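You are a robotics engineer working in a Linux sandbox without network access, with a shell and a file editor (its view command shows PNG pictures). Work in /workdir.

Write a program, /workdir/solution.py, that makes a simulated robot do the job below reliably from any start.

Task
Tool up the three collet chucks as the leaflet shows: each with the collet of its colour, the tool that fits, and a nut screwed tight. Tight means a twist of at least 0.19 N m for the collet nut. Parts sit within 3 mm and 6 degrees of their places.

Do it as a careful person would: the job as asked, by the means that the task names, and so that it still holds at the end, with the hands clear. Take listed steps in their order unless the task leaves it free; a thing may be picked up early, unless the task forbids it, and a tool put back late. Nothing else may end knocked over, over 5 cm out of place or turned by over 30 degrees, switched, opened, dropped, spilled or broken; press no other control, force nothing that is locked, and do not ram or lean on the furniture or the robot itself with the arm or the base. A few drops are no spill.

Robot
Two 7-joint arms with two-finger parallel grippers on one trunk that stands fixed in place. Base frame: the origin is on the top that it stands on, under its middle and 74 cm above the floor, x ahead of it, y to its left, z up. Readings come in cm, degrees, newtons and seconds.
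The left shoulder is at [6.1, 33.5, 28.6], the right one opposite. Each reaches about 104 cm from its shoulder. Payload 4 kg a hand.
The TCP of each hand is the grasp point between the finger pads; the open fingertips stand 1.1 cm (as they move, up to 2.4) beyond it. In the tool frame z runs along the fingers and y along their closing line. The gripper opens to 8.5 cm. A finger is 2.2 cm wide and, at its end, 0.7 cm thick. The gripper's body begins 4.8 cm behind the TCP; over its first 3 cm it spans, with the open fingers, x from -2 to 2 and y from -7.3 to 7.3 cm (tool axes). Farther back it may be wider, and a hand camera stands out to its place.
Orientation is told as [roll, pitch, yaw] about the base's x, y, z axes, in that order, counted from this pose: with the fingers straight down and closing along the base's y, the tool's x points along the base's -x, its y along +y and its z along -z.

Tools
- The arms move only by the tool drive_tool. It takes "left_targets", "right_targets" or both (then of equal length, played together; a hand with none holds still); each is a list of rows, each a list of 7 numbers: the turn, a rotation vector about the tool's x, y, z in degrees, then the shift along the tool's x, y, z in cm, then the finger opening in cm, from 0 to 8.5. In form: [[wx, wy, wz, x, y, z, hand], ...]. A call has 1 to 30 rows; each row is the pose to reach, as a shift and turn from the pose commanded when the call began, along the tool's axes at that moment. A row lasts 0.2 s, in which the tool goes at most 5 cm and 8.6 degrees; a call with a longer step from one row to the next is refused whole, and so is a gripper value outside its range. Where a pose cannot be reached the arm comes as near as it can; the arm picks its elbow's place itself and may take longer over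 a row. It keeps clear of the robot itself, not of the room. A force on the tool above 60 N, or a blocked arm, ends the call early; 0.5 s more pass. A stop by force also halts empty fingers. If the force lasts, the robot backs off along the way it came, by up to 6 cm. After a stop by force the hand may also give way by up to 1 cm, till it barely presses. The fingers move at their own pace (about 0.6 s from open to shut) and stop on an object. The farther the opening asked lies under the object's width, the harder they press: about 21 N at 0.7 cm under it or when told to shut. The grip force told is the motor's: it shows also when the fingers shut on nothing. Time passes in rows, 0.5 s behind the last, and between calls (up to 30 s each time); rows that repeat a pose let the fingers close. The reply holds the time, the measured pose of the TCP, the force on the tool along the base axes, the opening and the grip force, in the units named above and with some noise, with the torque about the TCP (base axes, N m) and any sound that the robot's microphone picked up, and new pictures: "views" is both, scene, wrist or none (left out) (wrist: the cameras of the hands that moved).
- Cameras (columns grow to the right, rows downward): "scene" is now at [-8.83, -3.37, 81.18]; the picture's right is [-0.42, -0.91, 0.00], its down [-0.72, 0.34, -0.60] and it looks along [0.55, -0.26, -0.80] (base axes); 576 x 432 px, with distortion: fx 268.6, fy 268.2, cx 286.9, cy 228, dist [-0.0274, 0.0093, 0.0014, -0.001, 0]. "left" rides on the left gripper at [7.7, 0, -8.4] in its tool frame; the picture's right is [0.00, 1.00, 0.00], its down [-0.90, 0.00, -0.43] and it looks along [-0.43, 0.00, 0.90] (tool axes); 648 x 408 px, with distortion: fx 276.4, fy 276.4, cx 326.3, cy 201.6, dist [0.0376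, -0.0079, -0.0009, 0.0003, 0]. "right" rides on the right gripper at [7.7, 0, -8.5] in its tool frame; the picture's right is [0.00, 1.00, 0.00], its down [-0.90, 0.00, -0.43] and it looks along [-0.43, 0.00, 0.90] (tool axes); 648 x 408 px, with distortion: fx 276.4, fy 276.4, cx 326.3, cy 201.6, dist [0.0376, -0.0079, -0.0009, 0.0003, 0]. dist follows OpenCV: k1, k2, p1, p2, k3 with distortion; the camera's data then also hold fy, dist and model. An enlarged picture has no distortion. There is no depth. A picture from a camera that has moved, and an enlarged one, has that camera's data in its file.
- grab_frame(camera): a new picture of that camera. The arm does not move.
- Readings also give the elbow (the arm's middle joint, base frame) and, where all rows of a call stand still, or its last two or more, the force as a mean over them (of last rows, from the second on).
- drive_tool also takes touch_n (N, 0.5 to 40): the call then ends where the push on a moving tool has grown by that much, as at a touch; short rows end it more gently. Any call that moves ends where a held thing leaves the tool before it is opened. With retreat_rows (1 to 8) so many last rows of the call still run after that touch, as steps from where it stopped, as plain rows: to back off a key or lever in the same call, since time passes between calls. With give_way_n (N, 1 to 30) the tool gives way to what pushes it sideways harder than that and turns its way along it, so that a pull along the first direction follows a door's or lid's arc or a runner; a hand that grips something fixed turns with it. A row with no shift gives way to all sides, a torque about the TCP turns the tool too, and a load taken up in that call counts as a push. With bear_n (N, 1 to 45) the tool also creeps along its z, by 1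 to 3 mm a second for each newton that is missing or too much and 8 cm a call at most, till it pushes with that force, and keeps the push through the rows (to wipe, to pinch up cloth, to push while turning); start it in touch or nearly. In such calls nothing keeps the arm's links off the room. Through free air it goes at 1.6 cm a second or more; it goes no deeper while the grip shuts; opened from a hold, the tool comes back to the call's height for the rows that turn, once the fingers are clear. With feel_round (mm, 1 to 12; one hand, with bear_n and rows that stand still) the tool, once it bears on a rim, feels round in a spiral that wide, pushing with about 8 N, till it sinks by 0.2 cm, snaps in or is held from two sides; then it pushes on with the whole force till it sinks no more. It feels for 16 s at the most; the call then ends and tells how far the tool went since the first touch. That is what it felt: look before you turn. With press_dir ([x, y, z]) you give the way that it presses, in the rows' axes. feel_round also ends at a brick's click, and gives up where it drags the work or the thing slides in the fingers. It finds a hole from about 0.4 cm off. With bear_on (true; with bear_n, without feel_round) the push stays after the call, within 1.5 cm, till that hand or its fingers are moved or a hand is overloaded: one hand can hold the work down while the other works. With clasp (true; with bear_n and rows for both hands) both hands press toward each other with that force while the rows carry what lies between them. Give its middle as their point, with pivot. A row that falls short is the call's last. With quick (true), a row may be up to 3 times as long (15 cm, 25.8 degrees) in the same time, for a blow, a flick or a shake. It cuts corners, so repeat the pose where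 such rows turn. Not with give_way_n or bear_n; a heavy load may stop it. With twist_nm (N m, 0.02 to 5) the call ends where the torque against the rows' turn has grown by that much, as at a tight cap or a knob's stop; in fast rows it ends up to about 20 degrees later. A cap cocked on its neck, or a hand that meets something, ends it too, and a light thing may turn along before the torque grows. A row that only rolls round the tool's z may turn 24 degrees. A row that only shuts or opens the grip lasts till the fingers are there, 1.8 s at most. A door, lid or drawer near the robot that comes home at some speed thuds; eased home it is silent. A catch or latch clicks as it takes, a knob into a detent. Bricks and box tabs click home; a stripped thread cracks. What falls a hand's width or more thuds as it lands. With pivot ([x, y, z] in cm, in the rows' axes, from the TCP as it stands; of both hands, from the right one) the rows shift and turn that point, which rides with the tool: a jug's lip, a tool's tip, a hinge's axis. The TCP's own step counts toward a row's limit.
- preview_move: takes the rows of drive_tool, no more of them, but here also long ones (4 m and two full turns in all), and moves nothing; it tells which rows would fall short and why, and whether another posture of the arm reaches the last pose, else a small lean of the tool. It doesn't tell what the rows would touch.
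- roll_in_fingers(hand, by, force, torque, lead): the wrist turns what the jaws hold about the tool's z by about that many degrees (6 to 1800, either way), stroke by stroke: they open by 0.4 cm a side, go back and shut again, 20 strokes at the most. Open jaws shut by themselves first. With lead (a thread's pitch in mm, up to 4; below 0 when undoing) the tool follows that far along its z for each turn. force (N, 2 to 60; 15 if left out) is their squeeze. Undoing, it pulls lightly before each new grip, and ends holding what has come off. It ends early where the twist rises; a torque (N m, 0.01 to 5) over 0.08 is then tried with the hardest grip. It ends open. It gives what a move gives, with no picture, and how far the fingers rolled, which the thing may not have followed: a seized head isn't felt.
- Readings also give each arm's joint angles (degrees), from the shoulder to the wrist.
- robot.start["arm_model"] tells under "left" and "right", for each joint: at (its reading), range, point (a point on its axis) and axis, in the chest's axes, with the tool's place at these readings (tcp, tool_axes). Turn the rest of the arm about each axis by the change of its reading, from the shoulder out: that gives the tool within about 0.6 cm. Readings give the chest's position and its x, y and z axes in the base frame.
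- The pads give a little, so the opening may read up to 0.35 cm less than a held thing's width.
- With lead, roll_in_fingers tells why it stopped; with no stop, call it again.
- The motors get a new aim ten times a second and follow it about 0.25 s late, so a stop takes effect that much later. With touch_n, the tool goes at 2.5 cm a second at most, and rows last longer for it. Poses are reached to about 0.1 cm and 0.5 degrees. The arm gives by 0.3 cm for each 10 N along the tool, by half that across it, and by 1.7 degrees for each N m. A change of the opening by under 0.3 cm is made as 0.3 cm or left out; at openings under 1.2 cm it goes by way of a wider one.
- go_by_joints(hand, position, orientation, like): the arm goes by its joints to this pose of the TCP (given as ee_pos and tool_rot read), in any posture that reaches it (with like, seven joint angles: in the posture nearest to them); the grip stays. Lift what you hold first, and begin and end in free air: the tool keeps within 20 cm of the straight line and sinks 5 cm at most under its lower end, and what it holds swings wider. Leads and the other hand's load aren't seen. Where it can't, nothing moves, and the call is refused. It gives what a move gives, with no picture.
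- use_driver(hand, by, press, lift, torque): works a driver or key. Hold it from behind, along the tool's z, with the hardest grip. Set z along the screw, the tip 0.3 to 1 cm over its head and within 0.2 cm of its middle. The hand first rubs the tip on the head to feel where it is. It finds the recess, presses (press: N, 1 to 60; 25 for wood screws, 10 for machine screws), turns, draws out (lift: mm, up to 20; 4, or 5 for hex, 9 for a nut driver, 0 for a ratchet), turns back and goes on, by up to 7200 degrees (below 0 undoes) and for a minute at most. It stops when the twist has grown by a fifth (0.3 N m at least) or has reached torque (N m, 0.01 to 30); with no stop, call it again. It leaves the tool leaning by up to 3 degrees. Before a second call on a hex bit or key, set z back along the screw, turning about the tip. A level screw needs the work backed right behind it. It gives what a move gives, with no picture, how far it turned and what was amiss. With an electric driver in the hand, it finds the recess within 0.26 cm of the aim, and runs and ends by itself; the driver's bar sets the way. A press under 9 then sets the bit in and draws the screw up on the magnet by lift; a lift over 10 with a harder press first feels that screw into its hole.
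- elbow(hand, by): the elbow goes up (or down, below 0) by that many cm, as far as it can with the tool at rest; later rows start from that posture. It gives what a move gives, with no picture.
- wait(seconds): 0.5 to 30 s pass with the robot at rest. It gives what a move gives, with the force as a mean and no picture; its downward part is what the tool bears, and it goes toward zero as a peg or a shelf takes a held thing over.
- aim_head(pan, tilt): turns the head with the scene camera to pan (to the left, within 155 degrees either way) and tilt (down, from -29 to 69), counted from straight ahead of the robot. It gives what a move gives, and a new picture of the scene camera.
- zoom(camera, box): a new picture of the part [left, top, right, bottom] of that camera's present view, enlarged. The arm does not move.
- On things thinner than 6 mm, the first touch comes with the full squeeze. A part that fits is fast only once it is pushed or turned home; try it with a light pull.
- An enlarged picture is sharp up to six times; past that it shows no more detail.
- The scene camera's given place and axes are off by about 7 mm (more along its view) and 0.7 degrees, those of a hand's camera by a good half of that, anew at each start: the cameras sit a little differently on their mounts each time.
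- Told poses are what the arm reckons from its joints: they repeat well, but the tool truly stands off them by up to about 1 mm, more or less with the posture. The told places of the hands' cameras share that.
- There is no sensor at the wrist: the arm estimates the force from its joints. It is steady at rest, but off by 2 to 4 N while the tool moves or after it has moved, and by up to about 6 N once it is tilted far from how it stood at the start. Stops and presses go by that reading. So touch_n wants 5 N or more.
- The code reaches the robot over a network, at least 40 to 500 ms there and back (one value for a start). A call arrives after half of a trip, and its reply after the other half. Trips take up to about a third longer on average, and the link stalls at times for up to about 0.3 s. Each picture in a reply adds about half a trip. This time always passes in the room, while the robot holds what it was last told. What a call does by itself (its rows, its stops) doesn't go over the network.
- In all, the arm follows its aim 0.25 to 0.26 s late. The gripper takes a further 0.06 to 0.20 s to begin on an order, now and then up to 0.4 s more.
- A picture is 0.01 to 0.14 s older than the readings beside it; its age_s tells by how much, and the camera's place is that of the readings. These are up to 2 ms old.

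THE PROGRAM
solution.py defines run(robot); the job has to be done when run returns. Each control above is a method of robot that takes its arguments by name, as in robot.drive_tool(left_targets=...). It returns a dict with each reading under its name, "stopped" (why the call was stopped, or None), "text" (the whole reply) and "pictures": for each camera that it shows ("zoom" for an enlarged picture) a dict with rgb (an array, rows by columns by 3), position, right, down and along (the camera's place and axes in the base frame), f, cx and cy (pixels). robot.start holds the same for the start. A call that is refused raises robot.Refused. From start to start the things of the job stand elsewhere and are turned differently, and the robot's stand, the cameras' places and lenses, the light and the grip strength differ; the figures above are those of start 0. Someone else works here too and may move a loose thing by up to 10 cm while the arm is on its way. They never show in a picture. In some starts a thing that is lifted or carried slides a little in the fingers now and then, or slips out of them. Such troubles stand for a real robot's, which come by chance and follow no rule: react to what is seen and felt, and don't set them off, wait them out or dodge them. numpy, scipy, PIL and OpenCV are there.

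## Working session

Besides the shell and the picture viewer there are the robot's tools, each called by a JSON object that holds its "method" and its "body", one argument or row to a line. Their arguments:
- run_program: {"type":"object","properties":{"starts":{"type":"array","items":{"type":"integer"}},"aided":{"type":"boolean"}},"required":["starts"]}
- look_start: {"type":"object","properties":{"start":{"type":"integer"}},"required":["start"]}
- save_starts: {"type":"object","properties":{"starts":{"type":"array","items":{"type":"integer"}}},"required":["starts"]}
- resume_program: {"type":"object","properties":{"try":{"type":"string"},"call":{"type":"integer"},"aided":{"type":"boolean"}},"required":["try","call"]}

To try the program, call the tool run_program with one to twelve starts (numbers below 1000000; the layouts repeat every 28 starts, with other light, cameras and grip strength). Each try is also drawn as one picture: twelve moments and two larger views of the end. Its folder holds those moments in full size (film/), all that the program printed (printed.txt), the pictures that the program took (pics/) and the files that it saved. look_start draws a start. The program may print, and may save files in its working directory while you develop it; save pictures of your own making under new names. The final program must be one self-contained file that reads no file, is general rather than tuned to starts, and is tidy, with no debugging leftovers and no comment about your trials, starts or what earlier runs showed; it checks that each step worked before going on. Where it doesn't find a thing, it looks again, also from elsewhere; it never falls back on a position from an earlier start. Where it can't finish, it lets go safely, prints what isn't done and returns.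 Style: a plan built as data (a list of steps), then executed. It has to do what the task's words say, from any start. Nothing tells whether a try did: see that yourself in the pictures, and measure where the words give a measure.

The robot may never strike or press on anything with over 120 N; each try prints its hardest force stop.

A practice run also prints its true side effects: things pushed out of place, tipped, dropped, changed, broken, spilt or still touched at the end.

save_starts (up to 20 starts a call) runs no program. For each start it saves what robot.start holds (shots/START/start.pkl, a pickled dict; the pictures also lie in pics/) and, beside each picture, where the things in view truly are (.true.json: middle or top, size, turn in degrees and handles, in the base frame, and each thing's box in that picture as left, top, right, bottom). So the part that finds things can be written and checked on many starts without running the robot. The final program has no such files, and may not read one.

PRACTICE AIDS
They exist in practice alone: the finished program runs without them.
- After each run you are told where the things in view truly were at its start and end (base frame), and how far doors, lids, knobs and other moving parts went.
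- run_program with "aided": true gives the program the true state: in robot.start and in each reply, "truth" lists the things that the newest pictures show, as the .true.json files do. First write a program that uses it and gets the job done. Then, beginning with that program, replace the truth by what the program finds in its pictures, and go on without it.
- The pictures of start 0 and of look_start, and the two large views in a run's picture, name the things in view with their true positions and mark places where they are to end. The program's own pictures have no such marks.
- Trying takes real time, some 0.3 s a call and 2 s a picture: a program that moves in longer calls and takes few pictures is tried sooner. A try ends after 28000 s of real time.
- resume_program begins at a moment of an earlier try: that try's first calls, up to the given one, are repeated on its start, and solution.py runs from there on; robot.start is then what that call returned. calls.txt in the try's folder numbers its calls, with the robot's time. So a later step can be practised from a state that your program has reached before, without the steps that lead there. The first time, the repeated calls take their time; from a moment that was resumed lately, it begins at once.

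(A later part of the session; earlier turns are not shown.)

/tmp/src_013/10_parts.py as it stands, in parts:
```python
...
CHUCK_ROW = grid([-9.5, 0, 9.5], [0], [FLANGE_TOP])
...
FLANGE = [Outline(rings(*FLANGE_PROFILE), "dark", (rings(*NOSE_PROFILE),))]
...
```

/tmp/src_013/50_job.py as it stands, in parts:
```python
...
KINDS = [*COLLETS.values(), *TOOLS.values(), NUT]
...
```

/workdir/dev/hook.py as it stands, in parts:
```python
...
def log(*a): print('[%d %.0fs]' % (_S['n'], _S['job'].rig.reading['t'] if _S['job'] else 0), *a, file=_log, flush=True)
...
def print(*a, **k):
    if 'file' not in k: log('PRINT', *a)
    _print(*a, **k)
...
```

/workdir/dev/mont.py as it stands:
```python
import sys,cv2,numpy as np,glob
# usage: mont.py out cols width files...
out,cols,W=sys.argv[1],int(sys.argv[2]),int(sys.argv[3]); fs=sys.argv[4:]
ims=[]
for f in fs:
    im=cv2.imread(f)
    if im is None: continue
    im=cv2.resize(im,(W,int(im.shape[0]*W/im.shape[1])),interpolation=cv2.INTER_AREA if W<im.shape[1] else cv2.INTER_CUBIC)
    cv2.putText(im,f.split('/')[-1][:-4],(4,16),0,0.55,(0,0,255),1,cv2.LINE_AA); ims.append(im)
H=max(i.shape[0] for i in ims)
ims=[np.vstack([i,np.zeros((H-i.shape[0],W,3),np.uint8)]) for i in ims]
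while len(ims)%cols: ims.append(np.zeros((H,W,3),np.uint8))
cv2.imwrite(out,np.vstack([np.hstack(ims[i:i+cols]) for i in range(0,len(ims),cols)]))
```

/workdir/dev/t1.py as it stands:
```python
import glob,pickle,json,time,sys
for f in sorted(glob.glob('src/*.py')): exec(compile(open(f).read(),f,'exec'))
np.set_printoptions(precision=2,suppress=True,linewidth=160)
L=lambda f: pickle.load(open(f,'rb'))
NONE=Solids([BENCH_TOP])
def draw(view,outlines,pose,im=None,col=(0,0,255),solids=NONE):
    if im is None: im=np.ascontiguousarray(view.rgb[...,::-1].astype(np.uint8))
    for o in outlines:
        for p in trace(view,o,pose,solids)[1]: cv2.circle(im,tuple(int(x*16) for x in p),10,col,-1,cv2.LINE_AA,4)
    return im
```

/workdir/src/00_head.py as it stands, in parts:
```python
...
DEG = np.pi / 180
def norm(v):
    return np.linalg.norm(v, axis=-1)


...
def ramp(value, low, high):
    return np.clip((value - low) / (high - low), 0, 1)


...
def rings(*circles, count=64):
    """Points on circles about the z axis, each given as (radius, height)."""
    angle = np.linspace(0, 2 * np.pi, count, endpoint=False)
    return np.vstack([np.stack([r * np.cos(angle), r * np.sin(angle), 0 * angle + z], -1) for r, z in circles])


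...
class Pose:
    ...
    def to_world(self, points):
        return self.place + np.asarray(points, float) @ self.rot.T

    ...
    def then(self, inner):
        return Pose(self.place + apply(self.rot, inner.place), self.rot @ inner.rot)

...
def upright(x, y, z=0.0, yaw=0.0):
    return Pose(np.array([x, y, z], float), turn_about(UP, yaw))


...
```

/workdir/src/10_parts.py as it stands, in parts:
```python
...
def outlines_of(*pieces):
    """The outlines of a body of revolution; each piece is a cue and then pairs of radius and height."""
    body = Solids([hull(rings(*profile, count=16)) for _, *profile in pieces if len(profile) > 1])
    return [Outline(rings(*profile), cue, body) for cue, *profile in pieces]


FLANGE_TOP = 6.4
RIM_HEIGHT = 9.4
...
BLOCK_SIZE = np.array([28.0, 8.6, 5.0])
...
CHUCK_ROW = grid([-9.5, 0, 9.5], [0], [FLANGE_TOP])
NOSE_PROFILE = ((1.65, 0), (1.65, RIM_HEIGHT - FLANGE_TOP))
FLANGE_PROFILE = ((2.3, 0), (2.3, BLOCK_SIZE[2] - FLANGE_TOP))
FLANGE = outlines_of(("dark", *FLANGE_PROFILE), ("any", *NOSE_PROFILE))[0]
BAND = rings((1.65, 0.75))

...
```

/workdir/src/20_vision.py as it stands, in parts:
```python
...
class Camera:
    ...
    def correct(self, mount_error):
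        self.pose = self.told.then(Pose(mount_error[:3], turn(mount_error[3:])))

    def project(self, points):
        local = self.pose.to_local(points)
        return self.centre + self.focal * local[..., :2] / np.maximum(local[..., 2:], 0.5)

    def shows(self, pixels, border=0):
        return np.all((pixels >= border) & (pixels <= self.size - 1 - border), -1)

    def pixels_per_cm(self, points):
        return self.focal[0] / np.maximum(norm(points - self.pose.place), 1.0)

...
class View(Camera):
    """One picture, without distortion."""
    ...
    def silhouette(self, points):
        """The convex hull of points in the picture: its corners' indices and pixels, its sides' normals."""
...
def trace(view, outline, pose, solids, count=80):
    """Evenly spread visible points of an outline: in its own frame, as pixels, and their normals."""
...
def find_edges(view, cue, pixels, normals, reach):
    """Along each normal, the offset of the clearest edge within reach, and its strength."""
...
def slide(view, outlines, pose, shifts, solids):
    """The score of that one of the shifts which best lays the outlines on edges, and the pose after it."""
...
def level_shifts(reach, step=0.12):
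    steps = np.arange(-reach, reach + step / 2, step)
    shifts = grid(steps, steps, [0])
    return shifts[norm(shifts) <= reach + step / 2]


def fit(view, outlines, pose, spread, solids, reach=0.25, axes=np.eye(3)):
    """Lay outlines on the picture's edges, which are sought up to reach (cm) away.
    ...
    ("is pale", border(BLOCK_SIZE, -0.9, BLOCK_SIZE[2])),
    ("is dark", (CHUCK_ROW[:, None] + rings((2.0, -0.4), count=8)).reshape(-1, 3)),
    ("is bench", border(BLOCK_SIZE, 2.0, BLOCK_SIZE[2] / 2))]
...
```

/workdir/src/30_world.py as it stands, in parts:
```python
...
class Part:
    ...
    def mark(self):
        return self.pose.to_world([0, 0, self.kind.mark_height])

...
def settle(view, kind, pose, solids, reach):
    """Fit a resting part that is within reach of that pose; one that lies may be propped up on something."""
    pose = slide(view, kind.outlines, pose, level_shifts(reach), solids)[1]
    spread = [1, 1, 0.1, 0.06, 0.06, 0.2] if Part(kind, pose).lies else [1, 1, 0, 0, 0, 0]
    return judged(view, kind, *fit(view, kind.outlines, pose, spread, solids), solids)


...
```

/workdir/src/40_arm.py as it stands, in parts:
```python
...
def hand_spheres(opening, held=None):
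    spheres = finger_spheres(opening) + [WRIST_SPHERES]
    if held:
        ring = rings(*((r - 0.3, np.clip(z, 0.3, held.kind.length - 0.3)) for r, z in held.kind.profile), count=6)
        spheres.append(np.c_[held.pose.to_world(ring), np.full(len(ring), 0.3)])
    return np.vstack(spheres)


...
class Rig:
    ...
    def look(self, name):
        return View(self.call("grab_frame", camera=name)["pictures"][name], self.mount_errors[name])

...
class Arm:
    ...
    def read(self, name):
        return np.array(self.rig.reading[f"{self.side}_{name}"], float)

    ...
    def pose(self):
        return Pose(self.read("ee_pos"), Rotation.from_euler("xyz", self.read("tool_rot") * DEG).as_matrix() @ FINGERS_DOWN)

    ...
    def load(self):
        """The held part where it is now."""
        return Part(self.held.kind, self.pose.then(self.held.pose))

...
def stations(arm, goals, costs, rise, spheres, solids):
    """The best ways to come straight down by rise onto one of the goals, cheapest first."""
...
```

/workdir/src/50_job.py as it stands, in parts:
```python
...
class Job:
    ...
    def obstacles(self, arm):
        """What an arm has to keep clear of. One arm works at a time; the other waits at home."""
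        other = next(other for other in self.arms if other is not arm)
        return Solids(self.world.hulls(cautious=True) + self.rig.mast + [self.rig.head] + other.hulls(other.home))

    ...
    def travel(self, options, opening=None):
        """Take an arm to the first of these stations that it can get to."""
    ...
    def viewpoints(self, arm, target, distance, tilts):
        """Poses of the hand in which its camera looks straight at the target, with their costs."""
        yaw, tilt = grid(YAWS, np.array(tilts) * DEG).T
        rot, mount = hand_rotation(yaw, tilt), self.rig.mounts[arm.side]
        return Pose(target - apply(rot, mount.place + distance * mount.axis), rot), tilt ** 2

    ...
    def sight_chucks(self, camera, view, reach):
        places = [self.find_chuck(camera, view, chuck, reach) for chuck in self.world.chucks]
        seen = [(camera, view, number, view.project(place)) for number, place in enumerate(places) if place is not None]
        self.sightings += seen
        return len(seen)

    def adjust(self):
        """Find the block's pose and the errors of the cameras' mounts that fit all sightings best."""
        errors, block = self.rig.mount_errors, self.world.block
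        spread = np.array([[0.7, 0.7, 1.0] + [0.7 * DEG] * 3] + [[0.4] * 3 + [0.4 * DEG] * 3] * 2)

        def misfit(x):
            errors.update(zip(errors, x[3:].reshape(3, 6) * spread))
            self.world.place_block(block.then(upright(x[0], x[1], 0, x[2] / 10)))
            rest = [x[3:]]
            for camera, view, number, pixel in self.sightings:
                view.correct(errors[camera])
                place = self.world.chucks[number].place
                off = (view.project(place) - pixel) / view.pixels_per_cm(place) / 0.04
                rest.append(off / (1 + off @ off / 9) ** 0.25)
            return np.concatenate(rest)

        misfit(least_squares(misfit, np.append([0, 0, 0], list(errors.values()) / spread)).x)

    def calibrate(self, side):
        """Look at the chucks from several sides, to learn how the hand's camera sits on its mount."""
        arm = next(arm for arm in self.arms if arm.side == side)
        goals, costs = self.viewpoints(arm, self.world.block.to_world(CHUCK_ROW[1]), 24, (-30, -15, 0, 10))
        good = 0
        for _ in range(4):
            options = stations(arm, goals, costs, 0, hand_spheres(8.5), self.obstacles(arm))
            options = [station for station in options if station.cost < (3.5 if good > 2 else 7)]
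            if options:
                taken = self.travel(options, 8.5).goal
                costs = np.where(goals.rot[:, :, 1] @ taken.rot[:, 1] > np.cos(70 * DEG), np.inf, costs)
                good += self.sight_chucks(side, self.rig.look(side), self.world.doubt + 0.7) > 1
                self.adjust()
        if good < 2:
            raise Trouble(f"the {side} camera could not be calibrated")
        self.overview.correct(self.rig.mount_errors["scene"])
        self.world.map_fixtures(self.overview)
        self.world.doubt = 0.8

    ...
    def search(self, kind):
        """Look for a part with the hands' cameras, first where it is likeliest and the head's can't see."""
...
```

```bash
cd /workdir; sed -n 1,32p runs/013_start13/log.txt | grep -v STEP | sed -E 's/ w .* q / q /' | cut -c1-120; grep -h -E 'LOOK True' runs/013_start13/log.txt | cut -c1-100 | head -14; python3 - <<'E'
import pickle
d=pickle.load(open('/workdir/runs/013_start13/k338_insp.pkl','rb')); print([(t['name'],t['centre']) for t in d['truth']])
E
```

```text
[1 2s]    go_by r [28.03, -7.22, 68.16] [21.3, -18.5, -2.1] q [ 49   0  -1  38   0 114 132] 
[2 5s]    go_by l [36.13, 48.46, 68.11] [16.0, -23.4, -8.3] q [ -10   -1   17   39    1  114 -148] 
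[4 7s] CHUCK scene  [22.67 15.17  6.4 ]
[4 7s] CHUCK scene  [29.25 21.86  6.4 ]
[4 7s] CHUCK scene  [35.82 28.55  6.4 ]
[5 11s]    go_by l [45.57, 32.36, 43.5] [9.8, -3.4, -37.7] q [  13    5    8   79    6   88 -147] 
[6 14s]    go_by l [30.06, 21.49, 20.05] [0.0, 15.1, -74.8] q [  37   11    1  118   10   63 -147] 
[6 14s] AT cost 0.7 cpu 0.0
[7 14s] CHUCK left red [22.91 16.44  6.4 ]
[7 14s] CHUCK left green [29.48 22.86  6.4 ]
[7 14s] CHUCK left yellow [36.01 29.45  6.4 ]
[8 21s]    go_by l [34.15, 24.89, 19.14] [-0.2, -10.0, -149.9] q [  8  12  -2 117  -7  58 -36] 
[8 21s] AT cost 0.4 cpu 0.0
[9 21s] CHUCK left red [22.88 16.16  6.4 ]
[9 21s] CHUCK left green [29.52 22.76  6.4 ]
[9 21s] CHUCK left yellow [36.12 29.33  6.4 ]
[10 24s]    go_by l [33.42, 18.8, 19.19] [-0.1, -10.0, 134.7] q [ 28  16  -3 113   4  62  13] 
[10 24s] AT cost 0.4 cpu 0.0
[11 24s] CHUCK left red [23.06 16.12  6.4 ]
[11 24s] CHUCK left green [29.66 22.78  6.4 ]
[11 24s] CHUCK left yellow [36.3  29.38  6.4 ]
[12 32s]    go_by l [30.62, 22.76, 20.04] [0.0, 15.0, 29.9] q [  9  11  -2 118 -11  62 145] 
[12 32s] AT cost 0.5 cpu 0.0
[13 32s] CHUCK left red [22.78 15.91  6.4 ]
[13 32s] CHUCK left green [29.52 22.65  6.4 ]
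[13 32s] CHUCK left yellow [36.18 29.32  6.4 ]
[13 32s] CAL left {'scene': array([-0.25,  0.06, -0.44,  0.06, -0.23,  0.69]), 'right': array([-0.,  0., -0., -0., -0., 
[14 37s]    go_by l [45.59, 35.61, 43.4] [-9.1, -3.6, 43.4] q [ -8   5   0  78  -5  88 145] 
[15 40s]    go_by l [36.12, 48.53, 68.13] [-16.9, -22.3, 66.0] q [-18   0  10  38   0 115 145] 
[37 77s] LOOK True yellow collet [34.73 54.04  1.7 ] sl0.0 ERR [-0.27 -0.16  0.  ] tilt 0
[40 84s] LOOK True yellow collet [34.71 53.84  1.7 ] sl0.0 ERR [-0.29 -0.36  0.  ] tilt 0
[62 118s] LOOK True green collet [65.33 49.2   1.7 ] sl0.0 ERR [-0.27 -0.1   0.  ] tilt 0
[79 141s] LOOK True green collet [59.98 56.16  1.7 ] sl0.0 ERR [-0.22 -0.14  0.  ] tilt 0
[82 148s] LOOK True green collet [59.95 55.96  1.7 ] sl0.0 ERR [-0.25 -0.34  0.  ] tilt 0
[98 175s] LOOK True red collet [51.72 55.72  1.7 ] sl0.0 ERR [-0.28 -0.08  0.  ] tilt 0
[101 182s] LOOK True red collet [51.72 55.49  1.7 ] sl0.0 ERR [-0.28 -0.31  0.  ] tilt 0
[117 202s] LOOK True red collet [51.64 55.92  1.7 ] sl0.0 ERR [-0.26 -0.08  0.  ] tilt 0
[120 209s] LOOK True red collet [51.62 55.7   1.7 ] sl0.0 ERR [-0.28 -0.3   0.  ] tilt 0
[137 239s] LOOK True grinding point [51.35 40.34  3.9 ] sl0.0 ERR [-0.25  0.04  0.  ] tilt 0
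[140 246s] LOOK True grinding point [51.3  40.25  3.9 ] sl0.0 ERR [-0.3  -0.05  0.  ] tilt 0
[159 276s] LOOK True deburring brush [47.51 36.41  3.9 ] sl0.0 ERR [-0.19  0.01  0.  ] tilt 0
[162 283s] LOOK True deburring brush [47.49 36.31  3.9 ] sl0.0 ERR [-0.21 -0.09  0.  ] tilt 0
[185 318s] LOOK True edge finder [55.24 44.19  3.9 ] sl0.0 ERR [-0.26 -0.01  0.  ] tilt 0
[('yellow collet', [36.4, 29.4, 8.9]), ('grinding point', [36.4, 29.3, 10.1]), ('green collet', [29.7, 22.6, 8.9]), ('deburring brush', [29.6, 22.6, 10.1]), ('red collet', [22.9, 15.9, 8.9]), ('edge finder', [22.9, 15.9, 10.1]), ('collet nut', [36.4, 29.3, 9.6]), ('collet nut', [29.7, 22.6, 9.6]), ('collet nut', [4.6, -15.3, 1.0]), ('leaflet', [51.6, 9.3, 13.3])]
```

```bash
cd /workdir; python3 - <<'E'
import pickle,numpy as np
for s in range(28):
    d=pickle.load(open(f'shots/{s}/start.pkl','rb'))['pictures']
    print(s,[(p.get('model'),p['rgb'].shape[1],round(p['f']),round(p.get('fy',0)),np.round(p.get('dist',[0])[:2],2).tolist()) for k,p in d.items() if k!='right'])
E
ls runs/013_start13/pics | head -20; python3 -c "
import pickle
d=pickle.load(open('/workdir/runs/013_start13/k040_look.pkl','rb'))['pic']; print({k:v for k,v in d.items() if k!='rgb'})"
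```

```text
0 [('radial', 576, 269, 268, [-0.03, 0.01]), ('radial', 648, 276, 276, [0.04, -0.01])]
1 [('radial', 576, 267, 266, [-0.03, 0.01]), ('radial', 648, 276, 276, [0.04, -0.01])]
2 [('radial', 576, 240, 240, [-0.03, 0.01]), ('radial', 648, 276, 276, [0.04, -0.01])]
3 [('radial', 576, 282, 281, [-0.03, 0.01]), ('radial', 648, 276, 276, [0.04, -0.01])]
4 [('radial', 576, 243, 243, [-0.03, 0.01]), ('radial', 648, 276, 276, [0.04, -0.01])]
5 [('radial', 576, 280, 280, [-0.03, 0.01]), ('radial', 648, 276, 276, [0.04, -0.01])]
6 [('radial', 576, 240, 239, [-0.03, 0.01]), ('radial', 648, 276, 276, [0.04, -0.01])]
7 [('radial', 576, 259, 259, [-0.03, 0.01]), ('radial', 648, 276, 276, [0.04, -0.01])]
8 [('radial', 576, 314, 314, [-0.03, 0.01]), ('radial', 648, 276, 276, [0.04, -0.01])]
9 [('radial', 576, 318, 317, [-0.03, 0.01]), ('radial', 648, 276, 276, [0.04, -0.01])]
10 [('radial', 576, 318, 317, [-0.03, 0.01]), ('radial', 648, 276, 276, [0.04, -0.01])]
11 [('radial', 576, 253, 253, [-0.03, 0.01]), ('radial', 648, 276, 276, [0.04, -0.01])]
12 [('radial', 576, 240, 239, [-0.03, 0.01]), ('radial', 648, 276, 276, [0.04, -0.01])]
13 [('radial', 576, 256, 255, [-0.03, 0.01]), ('radial', 648, 276, 276, [0.04, -0.01])]
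14 [('radial', 576, 281, 280, [-0.03, 0.01]), ('radial', 648, 276, 276, [0.04, -0.01])]
15 [('radial', 576, 242, 241, [-0.03, 0.01]), ('radial', 648, 276, 276, [0.04, -0.01])]
16 [('radial', 576, 241, 241, [-0.03, 0.01]), ('radial', 648, 276, 276, [0.04, -0.01])]
17 [('radial', 576, 249, 248, [-0.03, 0.01]), ('radial', 648, 276, 276, [0.04, -0.01])]
18 [('radial', 576, 303, 303, [-0.03, 0.01]), ('radial', 648, 276, 276, [0.04, -0.01])]
19 [('radial', 576, 241, 241, [-0.03, 0.01]), ('radial', 648, 276, 276, [0.04, -0.01])]
20 [('radial', 576, 233, 232, [-0.03, 0.01]), ('radial', 648, 276, 276, [0.04, -0.01])]
21 [('radial', 576, 319, 318, [-0.03, 0.01]), ('radial', 648, 276, 276, [0.04, -0.01])]
22 [('radial', 576, 240, 239, [-0.03, 0.01]), ('radial', 648, 276, 276, [0.04, -0.01])]
23 [('radial', 576, 243, 243, [-0.03, 0.01]), ('radial', 648, 276, 276, [0.04, -0.01])]
24 [('radial', 576, 323, 322, [-0.03, 0.01]), ('radial', 648, 276, 276, [0.04, -0.01])]
25 [('radial', 576, 270, 270, [-0.03, 0.01]), ('radial', 648, 276, 276, [0.04, -0.01])]
26 [('radial', 576, 266, 266, [-0.03, 0.01]), ('radial', 648, 276, 276, [0.04, -0.01])]
27 [('radial', 576, 312, 312, [-0.03, 0.01]), ('radial', 648, 276, 276, [0.04, -0.01])]
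000_left.json
000_left.png
000_right.json
000_right.png
000_scene.json
000_scene.png
004_scene.json
004_scene.png
005_zoom.json
005_zoom.png
009_left.json
009_left.png
012_left.json
012_left.png
014_left.json
014_left.png
017_left.json
017_left.png
022_right.json
022_right.png
{'position': array([32.81, 46.79, 12.49]), 'right': array([-0.9657,  0.2595,  0.0068]), 'down': array([0.2377, 0.8738, 0.4243]), 'along': array([ 0.1042,  0.4114, -0.9055]), 'f': 993.5, 'cx': 330.3, 'cy': 42.7, 'age_s': 0.049}
```

```bash
cd /workdir; cat > dev/t12.py <<'E'
exec(open('dev/t7.py').read().split("if __name__")[0])
from PIL import Image
run,side=sys.argv[1],sys.argv[2]; obs=[]
fs=sorted(glob.glob(f'runs/{run}/k*.pkl')); last={}
for f in fs:
    d=L(f)
    if 'insp' in f and 'collet' in d['keep']:
        last[d['keep']]=[t for t in d['truth'] if t['name']==d['keep']][0]['centre'][:2]
ch=np.array([[*c,6.4] for c in last.values()]); e0=d['errs'][side]
if len(ch)==2: ch=np.vstack([ch,2*ch[0]-ch[1]])
def flanges(v,tag):
    for c in ch:
        if not v.shows(v.project(c),25): continue
        p=slide(v,[FLANGE],Pose(c),level_shifts(.6,.1),NONE)[1]; p,fd=fit(v,[FLANGE],p,[1,1,0,0,0,0],NONE)
        if fd[0]>0.5: obs.append((tag,v,c,v.project(p.place)))
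for f in sorted(glob.glob(f'runs/{run}/pics/*_{side}.json'))[1:5]:
    pic=json.load(open(f)); pic['rgb']=np.array(Image.open(f[:-4]+'png').convert('RGB')); flanges(View(pic,e0),'cal')
for f in fs:
    d=L(f); r=d['read']; cp=np.array(d['pic']['position'])
    if side!=min(('left','right'),key=lambda s:norm(np.array(r[s+'_ee_pos'])-cp)): continue
    v=View(d['pic'],e0)
    if 'look' in f:
        k=next(k for k in KINDS if k.name==d['keep']); s,p=settle(v,k,Pose(*d['items'][0]),NONE,.3)
        t=min(d['truth'],key=lambda t:norm(np.array(t['centre'])-p.middle))
        if s>0.6 and t['tilt']==0 and norm(np.array(t['centre'])-p.middle)<1: obs.append(('look',v,np.array([*t['centre'][:2],p.mark[2]]),v.project(p.mark)))
    elif 'insp' in f or int(f[-12:-9])%4==0: flanges(v,'near')
F={id(v):v.focal.copy() for _,v,_,_ in obs}
def res(x,free,tags):
    x=x*free; R=[]
    for tag,v,c,px in obs:
        if tag not in tags: continue
        v.correct(x[:6]*[1,1,1,DEG,DEG,DEG]); v.focal=F[id(v)]*(1+x[6]/100)
        R.append((v.project(c+[x[7],x[8],x[9]])-px)/v.pixels_per_cm(c))
    return np.concatenate(R)
print('had',np.append(e0[:3],e0[3:]/DEG),len(obs))
for tags in (('cal',),('cal','near'),('cal','near','look')):
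  for free in ([1]*6+[0,1,1,0],[1]*9+[0],[1]*10):
    s=least_squares(lambda x:np.append(res(x,np.array(free),tags)/0.04,x/([.6]*3+[.6]*3+[3,1,1,.5])),np.zeros(10),loss='soft_l1')
    print(len(tags),s.x,'rms %.3f all %.3f'%(res(s.x,np.array(free),tags).std(),res(s.x,np.array(free),('cal','near','look')).std()))
E
python3 dev/t12.py 013_start13 left; python3 dev/t12.py 013_start20 left
```

```text
had [-0.03  0.05 -0.91 -0.48  0.29  0.05] 45
1 [-0.1  -0.01 -1.   -0.67  0.43 -0.25  0.   -0.12  0.03  0.  ] rms 0.042 all 0.085
1 [-0.1  -0.01 -0.97 -0.67  0.44 -0.25 -0.12 -0.12  0.03  0.  ] rms 0.042 all 0.085
1 [-0.11  0.26 -1.07 -0.34  0.47 -0.24 -0.9  -0.09  0.02  0.3 ] rms 0.027 all 0.080
2 [-0.19  0.05 -1.02 -0.52  0.63 -0.22 -0.   -0.11  0.04  0.  ] rms 0.040 all 0.077
2 [-0.2   0.05 -0.92 -0.51  0.63 -0.22 -0.4  -0.11  0.04  0.  ] rms 0.040 all 0.078
2 [-0.25  0.25 -0.95 -0.32  0.75 -0.2  -1.37 -0.08  0.03  0.29] rms 0.033 all 0.075
3 [-0.26  0.43 -1.14  0.36  0.77 -0.17  0.   -0.09  0.04  0.  ] rms 0.050 all 0.050
3 [-0.26  0.39 -1.4   0.25  0.77 -0.18  1.14 -0.1   0.04  0.  ] rms 0.049 all 0.049
3 [-0.31  0.53 -1.58  0.29  0.87 -0.2   0.9  -0.07  0.03  0.28] rms 0.043 all 0.043
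had [-0.1  -0.27 -0.1  -0.25  0.09  0.08] 35
1 [-0.11 -0.38 -0.11 -0.45  0.09 -0.08 -0.    0.01 -0.    0.  ] rms 0.027 all 0.050
1 [-0.11 -0.36 -0.01 -0.42  0.1  -0.08 -0.42  0.01 -0.    0.  ] rms 0.027 all 0.051
1 [-0.11 -0.27 -0.21 -0.38  0.1  -0.08 -0.42  0.03  0.02  0.21] rms 0.020 all 0.046
2 [-0.18 -0.37 -0.11 -0.41  0.25 -0.05 -0.    0.    0.01  0.  ] rms 0.027 all 0.048
2 [-0.17 -0.36  0.05 -0.37  0.25 -0.05 -0.66  0.    0.01  0.  ] rms 0.027 all 0.050
2 [-0.19 -0.26 -0.1  -0.34  0.27 -0.02 -0.93  0.02  0.02  0.23] rms 0.021 all 0.048
3 [-0.13 -0.17 -0.2   0.06  0.11 -0.11  0.    0.    0.02  0.  ] rms 0.037 all 0.037
3 [-0.13 -0.22 -0.49 -0.08  0.12 -0.11  1.31  0.01  0.02  0.  ] rms 0.035 all 0.035
3 [-0.14 -0.13 -0.66 -0.06  0.12 -0.08  1.16  0.02  0.03  0.23] rms 0.031 all 0.031
```

```bash
cd /workdir; cat > dev/t13.py <<'E'
exec(open('dev/t7.py').read().split("if __name__")[0])
from PIL import Image
import os
def make(p): return outlines_of(('dark',(p['Rb'],5.0),(p['R'],p['zb']),(p['R'],p['z1']),(p['Rt'],p['zt'])),('any',(p['rn'],p['zt']),(p['rn'],p['zr']),(p['rr'],9.4)))
p0=dict(Rb=2.25,zb=5.15,R=2.3,z1=6.5,Rt=2.15,zt=6.7,rn=1.6,zr=9.25,rr=1.52); keys=list(p0)
D=[]; cams=[]; blocks=[]
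for bi,run in enumerate(('013_start0','013_start13','013_start20')):
    fs=sorted(glob.glob(f'runs/{run}/k*.pkl')); d=L(fs[-1]); errs=d['errs']
    line=[l for l in open(f'runs/{run}/log.txt') if 'CAL right' in l][0].split('block [')[1].replace(']',' ').split(); blocks.append([float(line[0]),float(line[1]),float(line[3])*DEG])
    for side in ('left','right'):
        ci=len(cams); cams.append(errs[side]); n=0
        for f in sorted(glob.glob(f'runs/{run}/pics/*_{side}.json'))[1:5]:
            pic=json.load(open(f)); pic['rgb']=np.array(Image.open(f[:-4]+'png').convert('RGB')); v=View(pic,errs[side])
            for c in range(3): D.append((v,ci,bi,c,True))
        for f in fs:
            if 'look' in f or 'held' in f and int(f[-12:-9])%5: continue
            d=L(f); r=d['read']; cp=np.array(d['pic']['position'])
            if side!=min(('left','right'),key=lambda s:norm(np.array(r[s+'_ee_pos'])-cp)) or d['keep']=='nut' or 'k061_held' in f: continue
            b=blocks[bi]; P=upright(b[0],b[1],0,b[2]).to_world(CHUCK_ROW); c=np.argmin(norm((P-r[side+'_ee_pos'])[:,:2]))
            D.append((View(d['pic'],errs[side]),ci,bi,c,False))
cams=np.array(cams); blocks=np.array(blocks); K=len(keys); print(len(D))
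def unpack(x):
    p={k:p0[k]+x[i] for i,k in enumerate(keys)}; c=cams+x[K:K+36].reshape(6,6)*[1,1,1,.05,.05,.05]; b=blocks+x[K+36:].reshape(3,3)*[1,1,.1]
    return p,c,b
def pose_of(b,c): return upright(b[0],b[1],0,b[2]).then(upright((c-1)*9.5,0,0))
x=np.zeros(K+45)
for it in range(4):
    p,c,b=unpack(x); E=[]; outs=make(p)
    for v,ci,bi,ch,wide in D:
        v.correct(c[ci]); pose=pose_of(b[bi],ch); e=[]
        for o in outs:
            pts,px,n=trace(v,o,pose,NONE,50); off,s=find_edges(v,o.cue,px,n,max(2.5,(0.2 if it<2 else .1)*v.pixels_per_cm(pose.place)))
            e.append((px+off[:,None]*n)[(s>0.25)&((pts[:,2]>9) if o.cue=='any' else True)])
        E.append(e)
    def res(x):
        p,c,b=unpack(x); R=[x[:K]/0.15,(c/[.4,.4,.7,.007,.007,.007]).ravel()]; outs=[rings((p['Rb'],5.0),(p['R'],p['zb']),(p['R'],p['z1']),(p['Rt'],p['zt'])),rings((p['rn'],p['zt']),(p['rn'],p['zr']),(p['rr'],9.4))]
        for (v,ci,bi,ch,wide),e in zip(D,E):
            v.correct(c[ci]); pose=pose_of(b[bi],ch)
            for o,pts in zip(outs,e):
                if not len(pts): continue
                _,cc,n=v.silhouette(pose.to_world(o)); g=np.max(np.sum((pts[:,None]-cc)*n,-1),1)/v.pixels_per_cm(pose.place)/0.06
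                R.append(g/(1+g*g)**.3)
        return np.concatenate(R)
    x=least_squares(lambda y:res(y-1),x+1,diff_step=2e-3,max_nfev=6).x-1
    p,c,b=unpack(x); print({k:float(round(v,2)) for k,v in p.items()},res(x).std().round(3))
print(c/[1,1,1,DEG,DEG,DEG]); print(b/[1,1,DEG])
out=[]
for i in [i for i,d in enumerate(D) if not d[4]][::6][:4]:
    v,ci,bi,ch,_=D[i]; pose=pose_of(b[bi],ch); im=draw(v,make(p),pose); u=v.project(pose.to_world([0,0,7.5])).astype(int); n='/tmp/c%d.png'%i
    cv2.imwrite(n,im[max(u[1]-120,0):u[1]+120,u[0]-120:u[0]+120]); out.append(n)
os.system('python3 dev/mont.py /tmp/m.png 4 400 '+' '.join(out))
E
time python3 dev/t13.py
```

```text
102
{'Rb': 2.25, 'zb': 5.19, 'R': 2.29, 'z1': 6.61, 'Rt': 2.19, 'zt': 6.78, 'rn': 1.58, 'zr': 9.14, 'rr': 1.54} 0.726
{'Rb': 2.26, 'zb': 5.25, 'R': 2.29, 'z1': 6.6, 'Rt': 2.19, 'zt': 6.77, 'rn': 1.59, 'zr': 8.97, 'rr': 1.52} 0.681
{'Rb': 2.26, 'zb': 5.27, 'R': 2.29, 'z1': 6.59, 'Rt': 2.19, 'zt': 6.77, 'rn': 1.54, 'zr': 9.2, 'rr': 1.51} 0.651
{'Rb': 2.25, 'zb': 5.28, 'R': 2.29, 'z1': 6.6, 'Rt': 2.19, 'zt': 6.76, 'rn': 1.56, 'zr': 9.13, 'rr': 1.51} 0.666
[[-0.35  0.08 -0.09  0.2   0.21  0.38]
 [ 0.11 -0.05  0.35  0.02 -0.18 -0.29]
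 [-0.26  0.65 -1.17  0.67  0.76 -0.1 ]
 [ 0.13  0.33  0.19  0.37  0.85 -0.14]
 [-0.32 -0.1  -0.25  0.06  0.59  0.03]
 [ 0.4   0.57  0.27  0.71  0.28  0.34]]
[[ 58.   -10.     0.01]
 [ 29.62  22.71  45.15]
 [ 41.98  10.03   0.01]]
real	0m32.357s
user	0m33.856s
sys	0m0.478s
```

View /tmp/m.png

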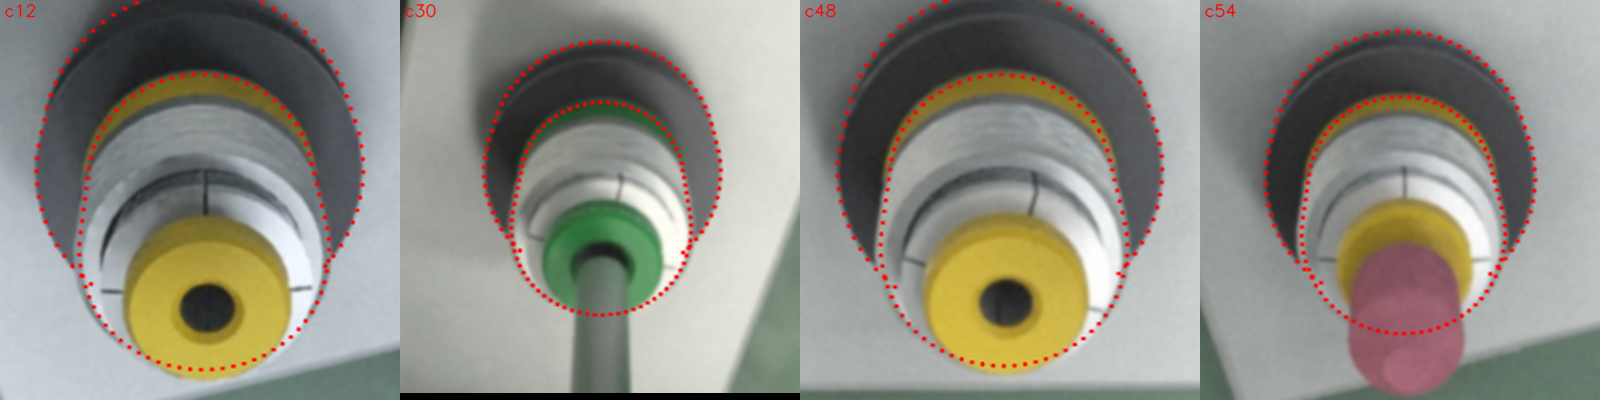

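```bash
cd /workdir; python3 - <<'E'
p='src/10_parts.py'; s=open(p).read()
s=s.replace("FLANGE_TOP = 6.4","FLANGE_TOP = 6.77")
s=s.replace("NOSE_PROFILE = ((1.65, 0), (1.65, RIM_HEIGHT - FLANGE_TOP))","NOSE_PROFILE = ((1.62, 0), (1.62, RIM_HEIGHT - FLANGE_TOP))")
s=s.replace("FLANGE_PROFILE = ((2.3, 0), (2.3, BLOCK_SIZE[2] - FLANGE_TOP))","FLANGE_PROFILE = ((2.19, 0), (2.29, -0.17), (2.29, -1.5), (2.25, BLOCK_SIZE[2] - FLANGE_TOP))")
s=s.replace("BAND = rings((1.65, 0.75))","BAND = rings((1.62, 0.38))")
open(p,'w').write(s)
p='src/20_vision.py'; s=open(p).read()
s=s.replace("rings((2.0, -0.4), count=8)","rings((2.0, -0.7), count=8)")
open(p,'w').write(s)
p='src/50_job.py'; s=open(p).read()
a=s.index("        goals, costs = self.viewpoints(arm, self.world.block.to_world(CHUCK_ROW[1]), 24"); b=s.index("        if good < 2:")
s=s[:a]+'''        good, closings = 0, []
        for distance in (32, 20, 20, 32, 24):
            goals, costs = self.viewpoints(arm, self.world.block.to_world(CHUCK_ROW[1]), distance, (-30, -15, 0, 10))
            for closing in closings:
                costs = costs + 8 * ramp(goals.rot[:, :, 1] @ closing, np.cos(75 * DEG), 1)
            options = stations(arm, goals, costs, 0, hand_spheres(8.5), self.obstacles(arm))
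            if options and good < 4:
                closings.append(self.travel(options, 8.5).goal.rot[:, 1])
                good += self.sight_chucks(side, self.rig.look(side), self.world.doubt + 0.7) > 1
                self.adjust()
'''+s[b:]
s=s.replace("[[0.7, 0.7, 1.0] + [0.7 * DEG] * 3] + [[0.4] * 3 + [0.4 * DEG] * 3] * 2","[[0.7, 0.7, 1.2] + [0.7 * DEG] * 3] + [[0.4, 0.4, 0.7] + [0.5 * DEG] * 3] * 2")
open(p,'w').write(s)
E
dev/build.sh "KEEP=True"
```

```text
1789 solution.py
```

{"method": "run_program", "body": {
  "starts": [13,20,1,9,15,25],
  "aided": true
}}

```text
start 13: the program ran to its end; ended at 905 s after 366 calls; force stops 0; side effects: none; picture: runs/014_start13/film.png
truly, at the start (base frame, cm): yellow collet middle [35.0, 54.2, 1.7], turned 178.0 degrees; grinding point middle [51.6, 40.3, 3.9], turned -135.0 degrees; green collet middle [65.6, 49.3, 1.7], turned 95.0 degrees; deburring brush middle [47.7, 36.4, 3.9], turned -135.0 degrees; red collet middle [52.0, 55.8, 1.7], turned 82.0 degrees; edge finder middle [55.5, 44.2, 3.9], turned -135.0 degrees; collet nut middle [30.9, 14.5, 1.0], turned 139.0 degrees; collet nut middle [21.4, -1.4, 1.0], turned 95.0 degrees; collet nut middle [4.6, -15.3, 1.0], turned 165.0 degrees; leaflet middle [51.6, 9.3, 13.3], turned -149.0 degrees
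truly, at the end (base frame, cm): yellow collet middle [36.5, 29.4, 8.9], turned 111.0 degrees; grinding point middle [36.5, 29.4, 10.1], turned -150.0 degrees; green collet middle [29.8, 22.6, 8.9], turned 70.0 degrees; deburring brush middle [29.8, 22.6, 10.1], turned -164.0 degrees; red collet middle [23.0, 15.9, 8.9], turned 26.0 degrees; edge finder middle [55.2, 43.0, 5.3], turned -135.0 degrees; collet nut middle [30.9, 14.5, 1.0], turned 139.0 degrees; collet nut middle [36.4, 29.3, 9.6], turned 94.0 degrees; collet nut middle [29.7, 22.6, 9.6], turned 152.0 degrees
put the edge finder into the red chuck: the edge finder slipped out of the fingers
put the edge finder into the red chuck: the edge finder is out of reach
put the edge finder into the red chuck: no clear way for the right arm
put the edge finder into the red chuck: no clear way for the right arm
put the edge finder into the red chuck: no clear way for the right arm
Not done: put the edge finder into the red chuck; set a nut on the red chuck; screw the nut of the red chuck tight

start 20: the program ran to its end; ended at 939 s after 309 calls; force stops 0; side effects: none; picture: runs/014_start20/film.png
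truly, at the start (base frame, cm): yellow collet middle [58.9, -2.6, 1.7], turned -103.0 degrees; grinding point middle [70.0, 7.0, 3.9], turned 180.0 degrees; green collet middle [72.3, 25.2, 1.7], turned 73.0 degrees; deburring brush middle [64.5, 7.0, 3.9], turned -180.0 degrees; red collet middle [37.8, -5.9, 1.7], turned 0.0 degrees; edge finder middle [75.5, 7.0, 3.9], turned 180.0 degrees; collet nut middle [29.9, 23.8, 1.0], turned -9.0 degrees; collet nut middle [8.5, 19.7, 1.0], turned 18.0 degrees; collet nut middle [2.1, 10.4, 1.0], turned 127.0 degrees; leaflet middle [55.2, -23.4, 13.3], turned -173.0 degrees
truly, at the end (base frame, cm): yellow collet middle [51.5, 10.0, 8.9], turned -39.0 degrees; grinding point middle [51.5, 10.0, 10.1], turned 164.0 degrees; deburring brush middle [42.0, 10.0, 10.1], turned 174.0 degrees; red collet middle [32.5, 10.0, 8.9], turned 7.0 degrees; edge finder middle [32.5, 10.0, 10.1], turned 127.0 degrees; collet nut middle [32.5, 10.0, 9.6], turned -128.0 degrees; collet nut middle [42.0, 10.0, 9.6], turned 62.0 degrees; collet nut middle [51.5, 10.0, 9.6], turned 70.0 degrees
put the green collet into the green chuck: the green collet slipped out of the fingers
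put the edge finder into the red chuck: the edge finder slipped out of the fingers
set a nut on the yellow chuck: the nut slipped out of the fingers
set a nut on the red chuck: the nut has to be set down and taken in another way
All three chucks are tooled up.

start 1: the program ran to its end; ended at 915 s after 259 calls; force stops 0; side effects: none; picture: runs/014_start1/film.png
truly, at the start (base frame, cm): yellow collet middle [60.1, -17.9, 1.7], turned -174.0 degrees; grinding point middle [30.0, -7.0, 3.9], turned 0.0 degrees; green collet middle [29.9, -13.0, 2.1], turned -22.0 degrees; deburring brush middle [35.5, -7.0, 3.9], turned 0.0 degrees; red collet middle [31.3, -24.5, 1.7], turned 83.0 degrees; edge finder middle [24.5, -7.0, 3.9], turned 0.0 degrees; collet nut middle [60.0, -25.3, 1.0], turned 29.0 degrees; collet nut middle [80.6, -11.2, 1.0], turned -82.0 degrees; collet nut middle [71.2, -26.9, 1.0], turned -28.0 degrees; leaflet middle [57.5, 11.2, 13.3], turned 10.0 degrees
truly, at the end (base frame, cm): yellow collet middle [48.5, -10.0, 8.9], turned -156.0 degrees; grinding point middle [48.5, -10.0, 10.1], turned -29.0 degrees; green collet middle [58.0, -10.0, 8.9], turned -109.0 degrees; deburring brush middle [58.0, -10.0, 10.1], turned -15.0 degrees; red collet middle [67.5, -10.0, 8.9], turned 82.0 degrees; edge finder middle [67.6, -10.0, 10.1], turned -30.0 degrees; collet nut middle [58.0, -10.0, 9.6], turned 122.0 degrees; collet nut middle [67.5, -10.0, 9.6], turned -95.0 degrees; collet nut middle [48.5, -10.0, 9.6], turned 95.0 degrees
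All three chucks are tooled up.

start 9: the program ran to its end; ended at 836 s after 250 calls; force stops 0; side effects: none; picture: runs/014_start9/film.png
truly, at the start (base frame, cm): yellow collet middle [44.2, -3.5, 1.7], turned -137.0 degrees; grinding point middle [30.0, -7.0, 3.9], turned 0.0 degrees; green collet middle [25.5, -22.6, 1.7], turned 3.0 degrees; deburring brush middle [35.5, -7.0, 3.9], turned 0.0 degrees; red collet middle [65.1, -2.9, 1.7], turned 110.0 degrees; edge finder middle [24.5, -7.0, 3.9], turned 0.0 degrees; collet nut middle [69.6, -24.4, 1.0], turned 148.0 degrees; collet nut middle [97.0, -5.1, 1.0], turned -33.0 degrees; collet nut middle [88.2, -10.5, 1.0], turned 70.0 degrees; leaflet middle [62.0, 14.3, 13.3], turned 12.0 degrees
truly, at the end (base frame, cm): yellow collet middle [48.5, -10.0, 8.9], turned -127.0 degrees; grinding point middle [48.5, -10.0, 10.1], turned -15.0 degrees; green collet middle [58.0, -10.0, 8.9], turned 40.0 degrees; deburring brush middle [58.0, -10.0, 10.1], turned -14.0 degrees; red collet middle [67.5, -10.0, 8.9], turned 99.0 degrees; edge finder middle [67.6, -10.0, 10.1], turned -44.0 degrees; collet nut middle [48.5, -10.0, 9.6], turned -175.0 degrees; collet nut middle [67.5, -10.0, 9.6], turned 60.0 degrees; collet nut middle [58.0, -10.0, 9.6], turned 77.0 degrees
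All three chucks are tooled up.

start 15: the program ran to its end; ended at 8657 s after 4005 calls; force stops 0; side effects: none; picture: runs/014_start15/film.png
truly, at the start (base frame, cm): yellow collet middle [30.8, 13.1, 1.7], turned 30.0 degrees; grinding point middle [23.0, 35.0, 3.9], turned -90.0 degrees; green collet middle [31.6, 44.5, 1.7], turned 8.0 degrees; deburring brush middle [23.0, 29.5, 3.9], turned -90.0 degrees; red collet middle [31.9, 36.3, 1.7], turned -153.0 degrees; edge finder middle [23.0, 40.5, 3.9], turned -90.0 degrees; collet nut middle [10.8, -8.3, 1.0], turned 109.0 degrees; collet nut middle [22.7, -14.7, 1.0], turned -156.0 degrees; collet nut middle [16.2, -41.4, 1.0], turned 8.0 degrees; leaflet middle [54.4, 10.9, 13.3], turned -102.0 degrees
truly, at the end (base frame, cm): yellow collet middle [20.1, 16.5, 8.9], turned 37.0 degrees; grinding point middle [23.0, 35.0, 3.9], turned -90.0 degrees; green collet middle [20.0, 7.0, 8.9], turned -85.0 degrees; deburring brush middle [23.0, 29.5, 3.9], turned -90.0 degrees; red collet middle [20.0, -2.5, 8.9], turned 124.0 degrees; edge finder middle [23.0, 40.5, 3.9], turned -90.0 degrees; collet nut middle [10.8, -8.3, 1.0], turned 109.0 degrees; collet nut middle [22.7, -14.7, 1.0], turned -156.0 degrees; collet nut middle [16.2, -41.4, 1.0], turned 8.0 degrees
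put the grinding point into the yellow chuck: the grinding point could not be taken
put the grinding point into the yellow chuck: the grinding point is out of reach
put the grinding point into the yellow chuck: the grinding point could not be taken
put the grinding point into the yellow chuck: the grinding point could not be taken
put the grinding point into the yellow chuck: the grinding point is out of reach
put the deburring brush into the green chuck: the deburring brush could not be taken
put the deburring brush into the green chuck: the deburring brush could not be taken
put the deburring brush into the green chuck: the deburring brush could not be taken
put the deburring brush into the green chuck: the deburring brush is out of reach
put the deburring brush into the green chuck: the deburring brush is out of reach
put the edge finder into the red chuck: the edge finder is out of reach
put the edge finder into the red chuck: the edge finder is out of reach
put the edge finder into the red chuck: the edge finder is out of reach
put the edge finder into the red chuck: no clear way for the left arm
put the edge finder into the red chuck: no clear way for the left arm
take the hands away: no clear way for the left arm
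take the hands away: no clear way for the left arm
take the hands away: no clear way for the left arm
take the hands away: no clear way for the left arm
take the hands away: no clear way for the left arm
Not done: put the grinding point into the yellow chuck; put the deburring brush into the green chuck; put the edge finder into the red chuck; set a nut on the yellow chuck; screw the nut of the yellow chuck tight; set a nut on the green chuck; screw the nut of the green chuck tight; set a nut on the red chuck; screw the nut of the red chuck tight; take the hands away

start 25: the program ran to its end; ended at 846 s after 252 calls; force stops 0; side effects: none; picture: runs/014_start25/film.png
truly, at the start (base frame, cm): yellow collet middle [56.2, 25.2, 1.7], turned -12.0 degrees; grinding point middle [70.0, 7.0, 3.9], turned 180.0 degrees; green collet middle [61.9, 22.7, 1.7], turned 98.0 degrees; deburring brush middle [64.5, 7.0, 3.9], turned -180.0 degrees; red collet middle [80.9, 22.2, 1.7], turned 88.0 degrees; edge finder middle [75.5, 7.0, 3.9], turned 180.0 degrees; collet nut middle [10.6, 9.9, 1.0], turned 8.0 degrees; collet nut middle [13.2, 16.8, 1.0], turned 76.0 degrees; collet nut middle [0.3, 21.7, 1.0], turned 79.0 degrees; leaflet middle [48.3, -19.5, 13.3], turned -161.0 degrees
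truly, at the end (base frame, cm): yellow collet middle [51.4, 10.0, 8.9], turned 11.0 degrees; grinding point middle [51.4, 10.0, 10.1], turned 165.0 degrees; green collet middle [41.9, 10.0, 8.9], turned 63.0 degrees; deburring brush middle [41.9, 10.0, 10.1], turned 179.0 degrees; red collet middle [32.4, 10.0, 8.9], turned -52.0 degrees; edge finder middle [32.4, 10.0, 10.1], turned 152.0 degrees; collet nut middle [51.5, 10.0, 9.6], turned -36.0 degrees; collet nut middle [42.0, 10.0, 9.6], turned 51.0 degrees; collet nut middle [32.5, 10.0, 9.6], turned 122.0 degrees
put the edge finder into the red chuck: the edge finder did not stay in the red chuck
All three chucks are tooled up.
```

```bash
cd /workdir; cat > dev/sl.py <<'E'
import re,sys,glob,numpy as np
for f in sorted(glob.glob('runs/%s*/log.txt'%sys.argv[1])):
    prev=None; last=''
    for l in open(f):
        if 'GRIP True' in l: prev=None
        if ']    drive' in l or ']    go_by' in l: last=l
        if 'INHAND' in l:
            m=re.search(r'INHAND (.*) true-believed \[(.*)\] dz (\S+) tilt (\S+) vs (\S+)',l); v=np.array(m[2].split(),float); t=float(m[4])-float(m[5])
            if (np.abs(v).max()>0.28 or abs(t)>3.5) and (prev is None or np.abs(v-prev[0]).max()>0.15 or abs(t-prev[1])>2): print(f[5:16],l.split(']')[0],m[1][:10],v,'dz',m[3],'tilt',m[4],m[5],last.split(']')[1][4:10],re.search(r' w (\S+)',last)[1],last.split("]")[-2][-60:] if "'" in last else '')
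            prev=v,t
E
python3 dev/sl.py 014 | cut -c1-190
```

```text
014_start13 [147 281s edge finde [-2.22  0.23  6.34] dz -6.35 tilt 0 1 go_by  0.0 g left the tool; the commanded pose is now the measured one'
014_start20 [54 104s green coll [-0.03 -0.15  5.95] dz -5.95 tilt 0 0 drive  0.0 g left the tool; the commanded pose is now the measured one'
014_start20 [139 250s edge finde [-0.67 -0.08  5.02] dz -5.06 tilt 0 0 drive  0.0 g left the tool; the commanded pose is now the measured one'
014_start20 [184 327s collet nut [-0.83  1.    6.4 ] dz -6.40 tilt 180 0 drive  1.49 g left the tool; the commanded pose is now the measured one'
014_start20 [185 328s collet nut [-0.74  0.93 11.37] dz -11.37 tilt 180 0 go_by  0.0 
014_start20 [186 329s collet nut [-12.6  -18.9   16.22] dz -16.10 tilt 180 0 go_by  0.0 
014_start20 [188 332s collet nut [-12.53 -18.83  14.26] dz -14.20 tilt 180 0 drive  0.0 
014_start20 [233 545s collet nut [ 0.14 -0.07  0.35] dz -0.36 tilt 0 0 drive  4.03 
014_start25 [149 285s edge finde [-0.2   0.06 -0.81] dz 0.81 tilt 0 0 drive  1.41 
014_start25 [152 289s edge finde [-0.11  0.14 -0.82] dz 0.82 tilt 0 0 drive  1.41 
014_start25 [154 290s edge finde [-0.02  0.09 -0.37] dz 0.37 tilt 5 0 drive  1.41 
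014_start9/ [84 150s green coll [ 0.23 -0.29  0.02] dz -0.01 tilt 0 0 drive  2.3 
014_start9/ [114 208s grinding p [ 0.35 -0.08  0.03] dz -0.03 tilt 2 0 drive  1.48 
014_start9/ [118 214s grinding p [ 0.34 -0.16 -0.07] dz 0.07 tilt 2 1 drive  1.48 
014_start9/ [132 240s deburring  [ 0.3  -0.04 -0.02] dz 0.02 tilt 1 0 drive  1.48 
014_start9/ [150 273s edge finde [ 0.29 -0.03  0.02] dz -0.02 tilt 1 0 drive  1.4 
014_start9/ [153 280s edge finde [ 0.29 -0.09 -0.34] dz 0.34 tilt 1 1 drive  1.4 
014_start9/ [155 282s edge finde [ 0.19 -0.05 -0.33] dz 0.34 tilt 3 0 drive  1.4 
014_start9/ [227 662s collet nut [0.29 0.1  0.26] dz 0.02 tilt 0 0 drive  4.07 
```

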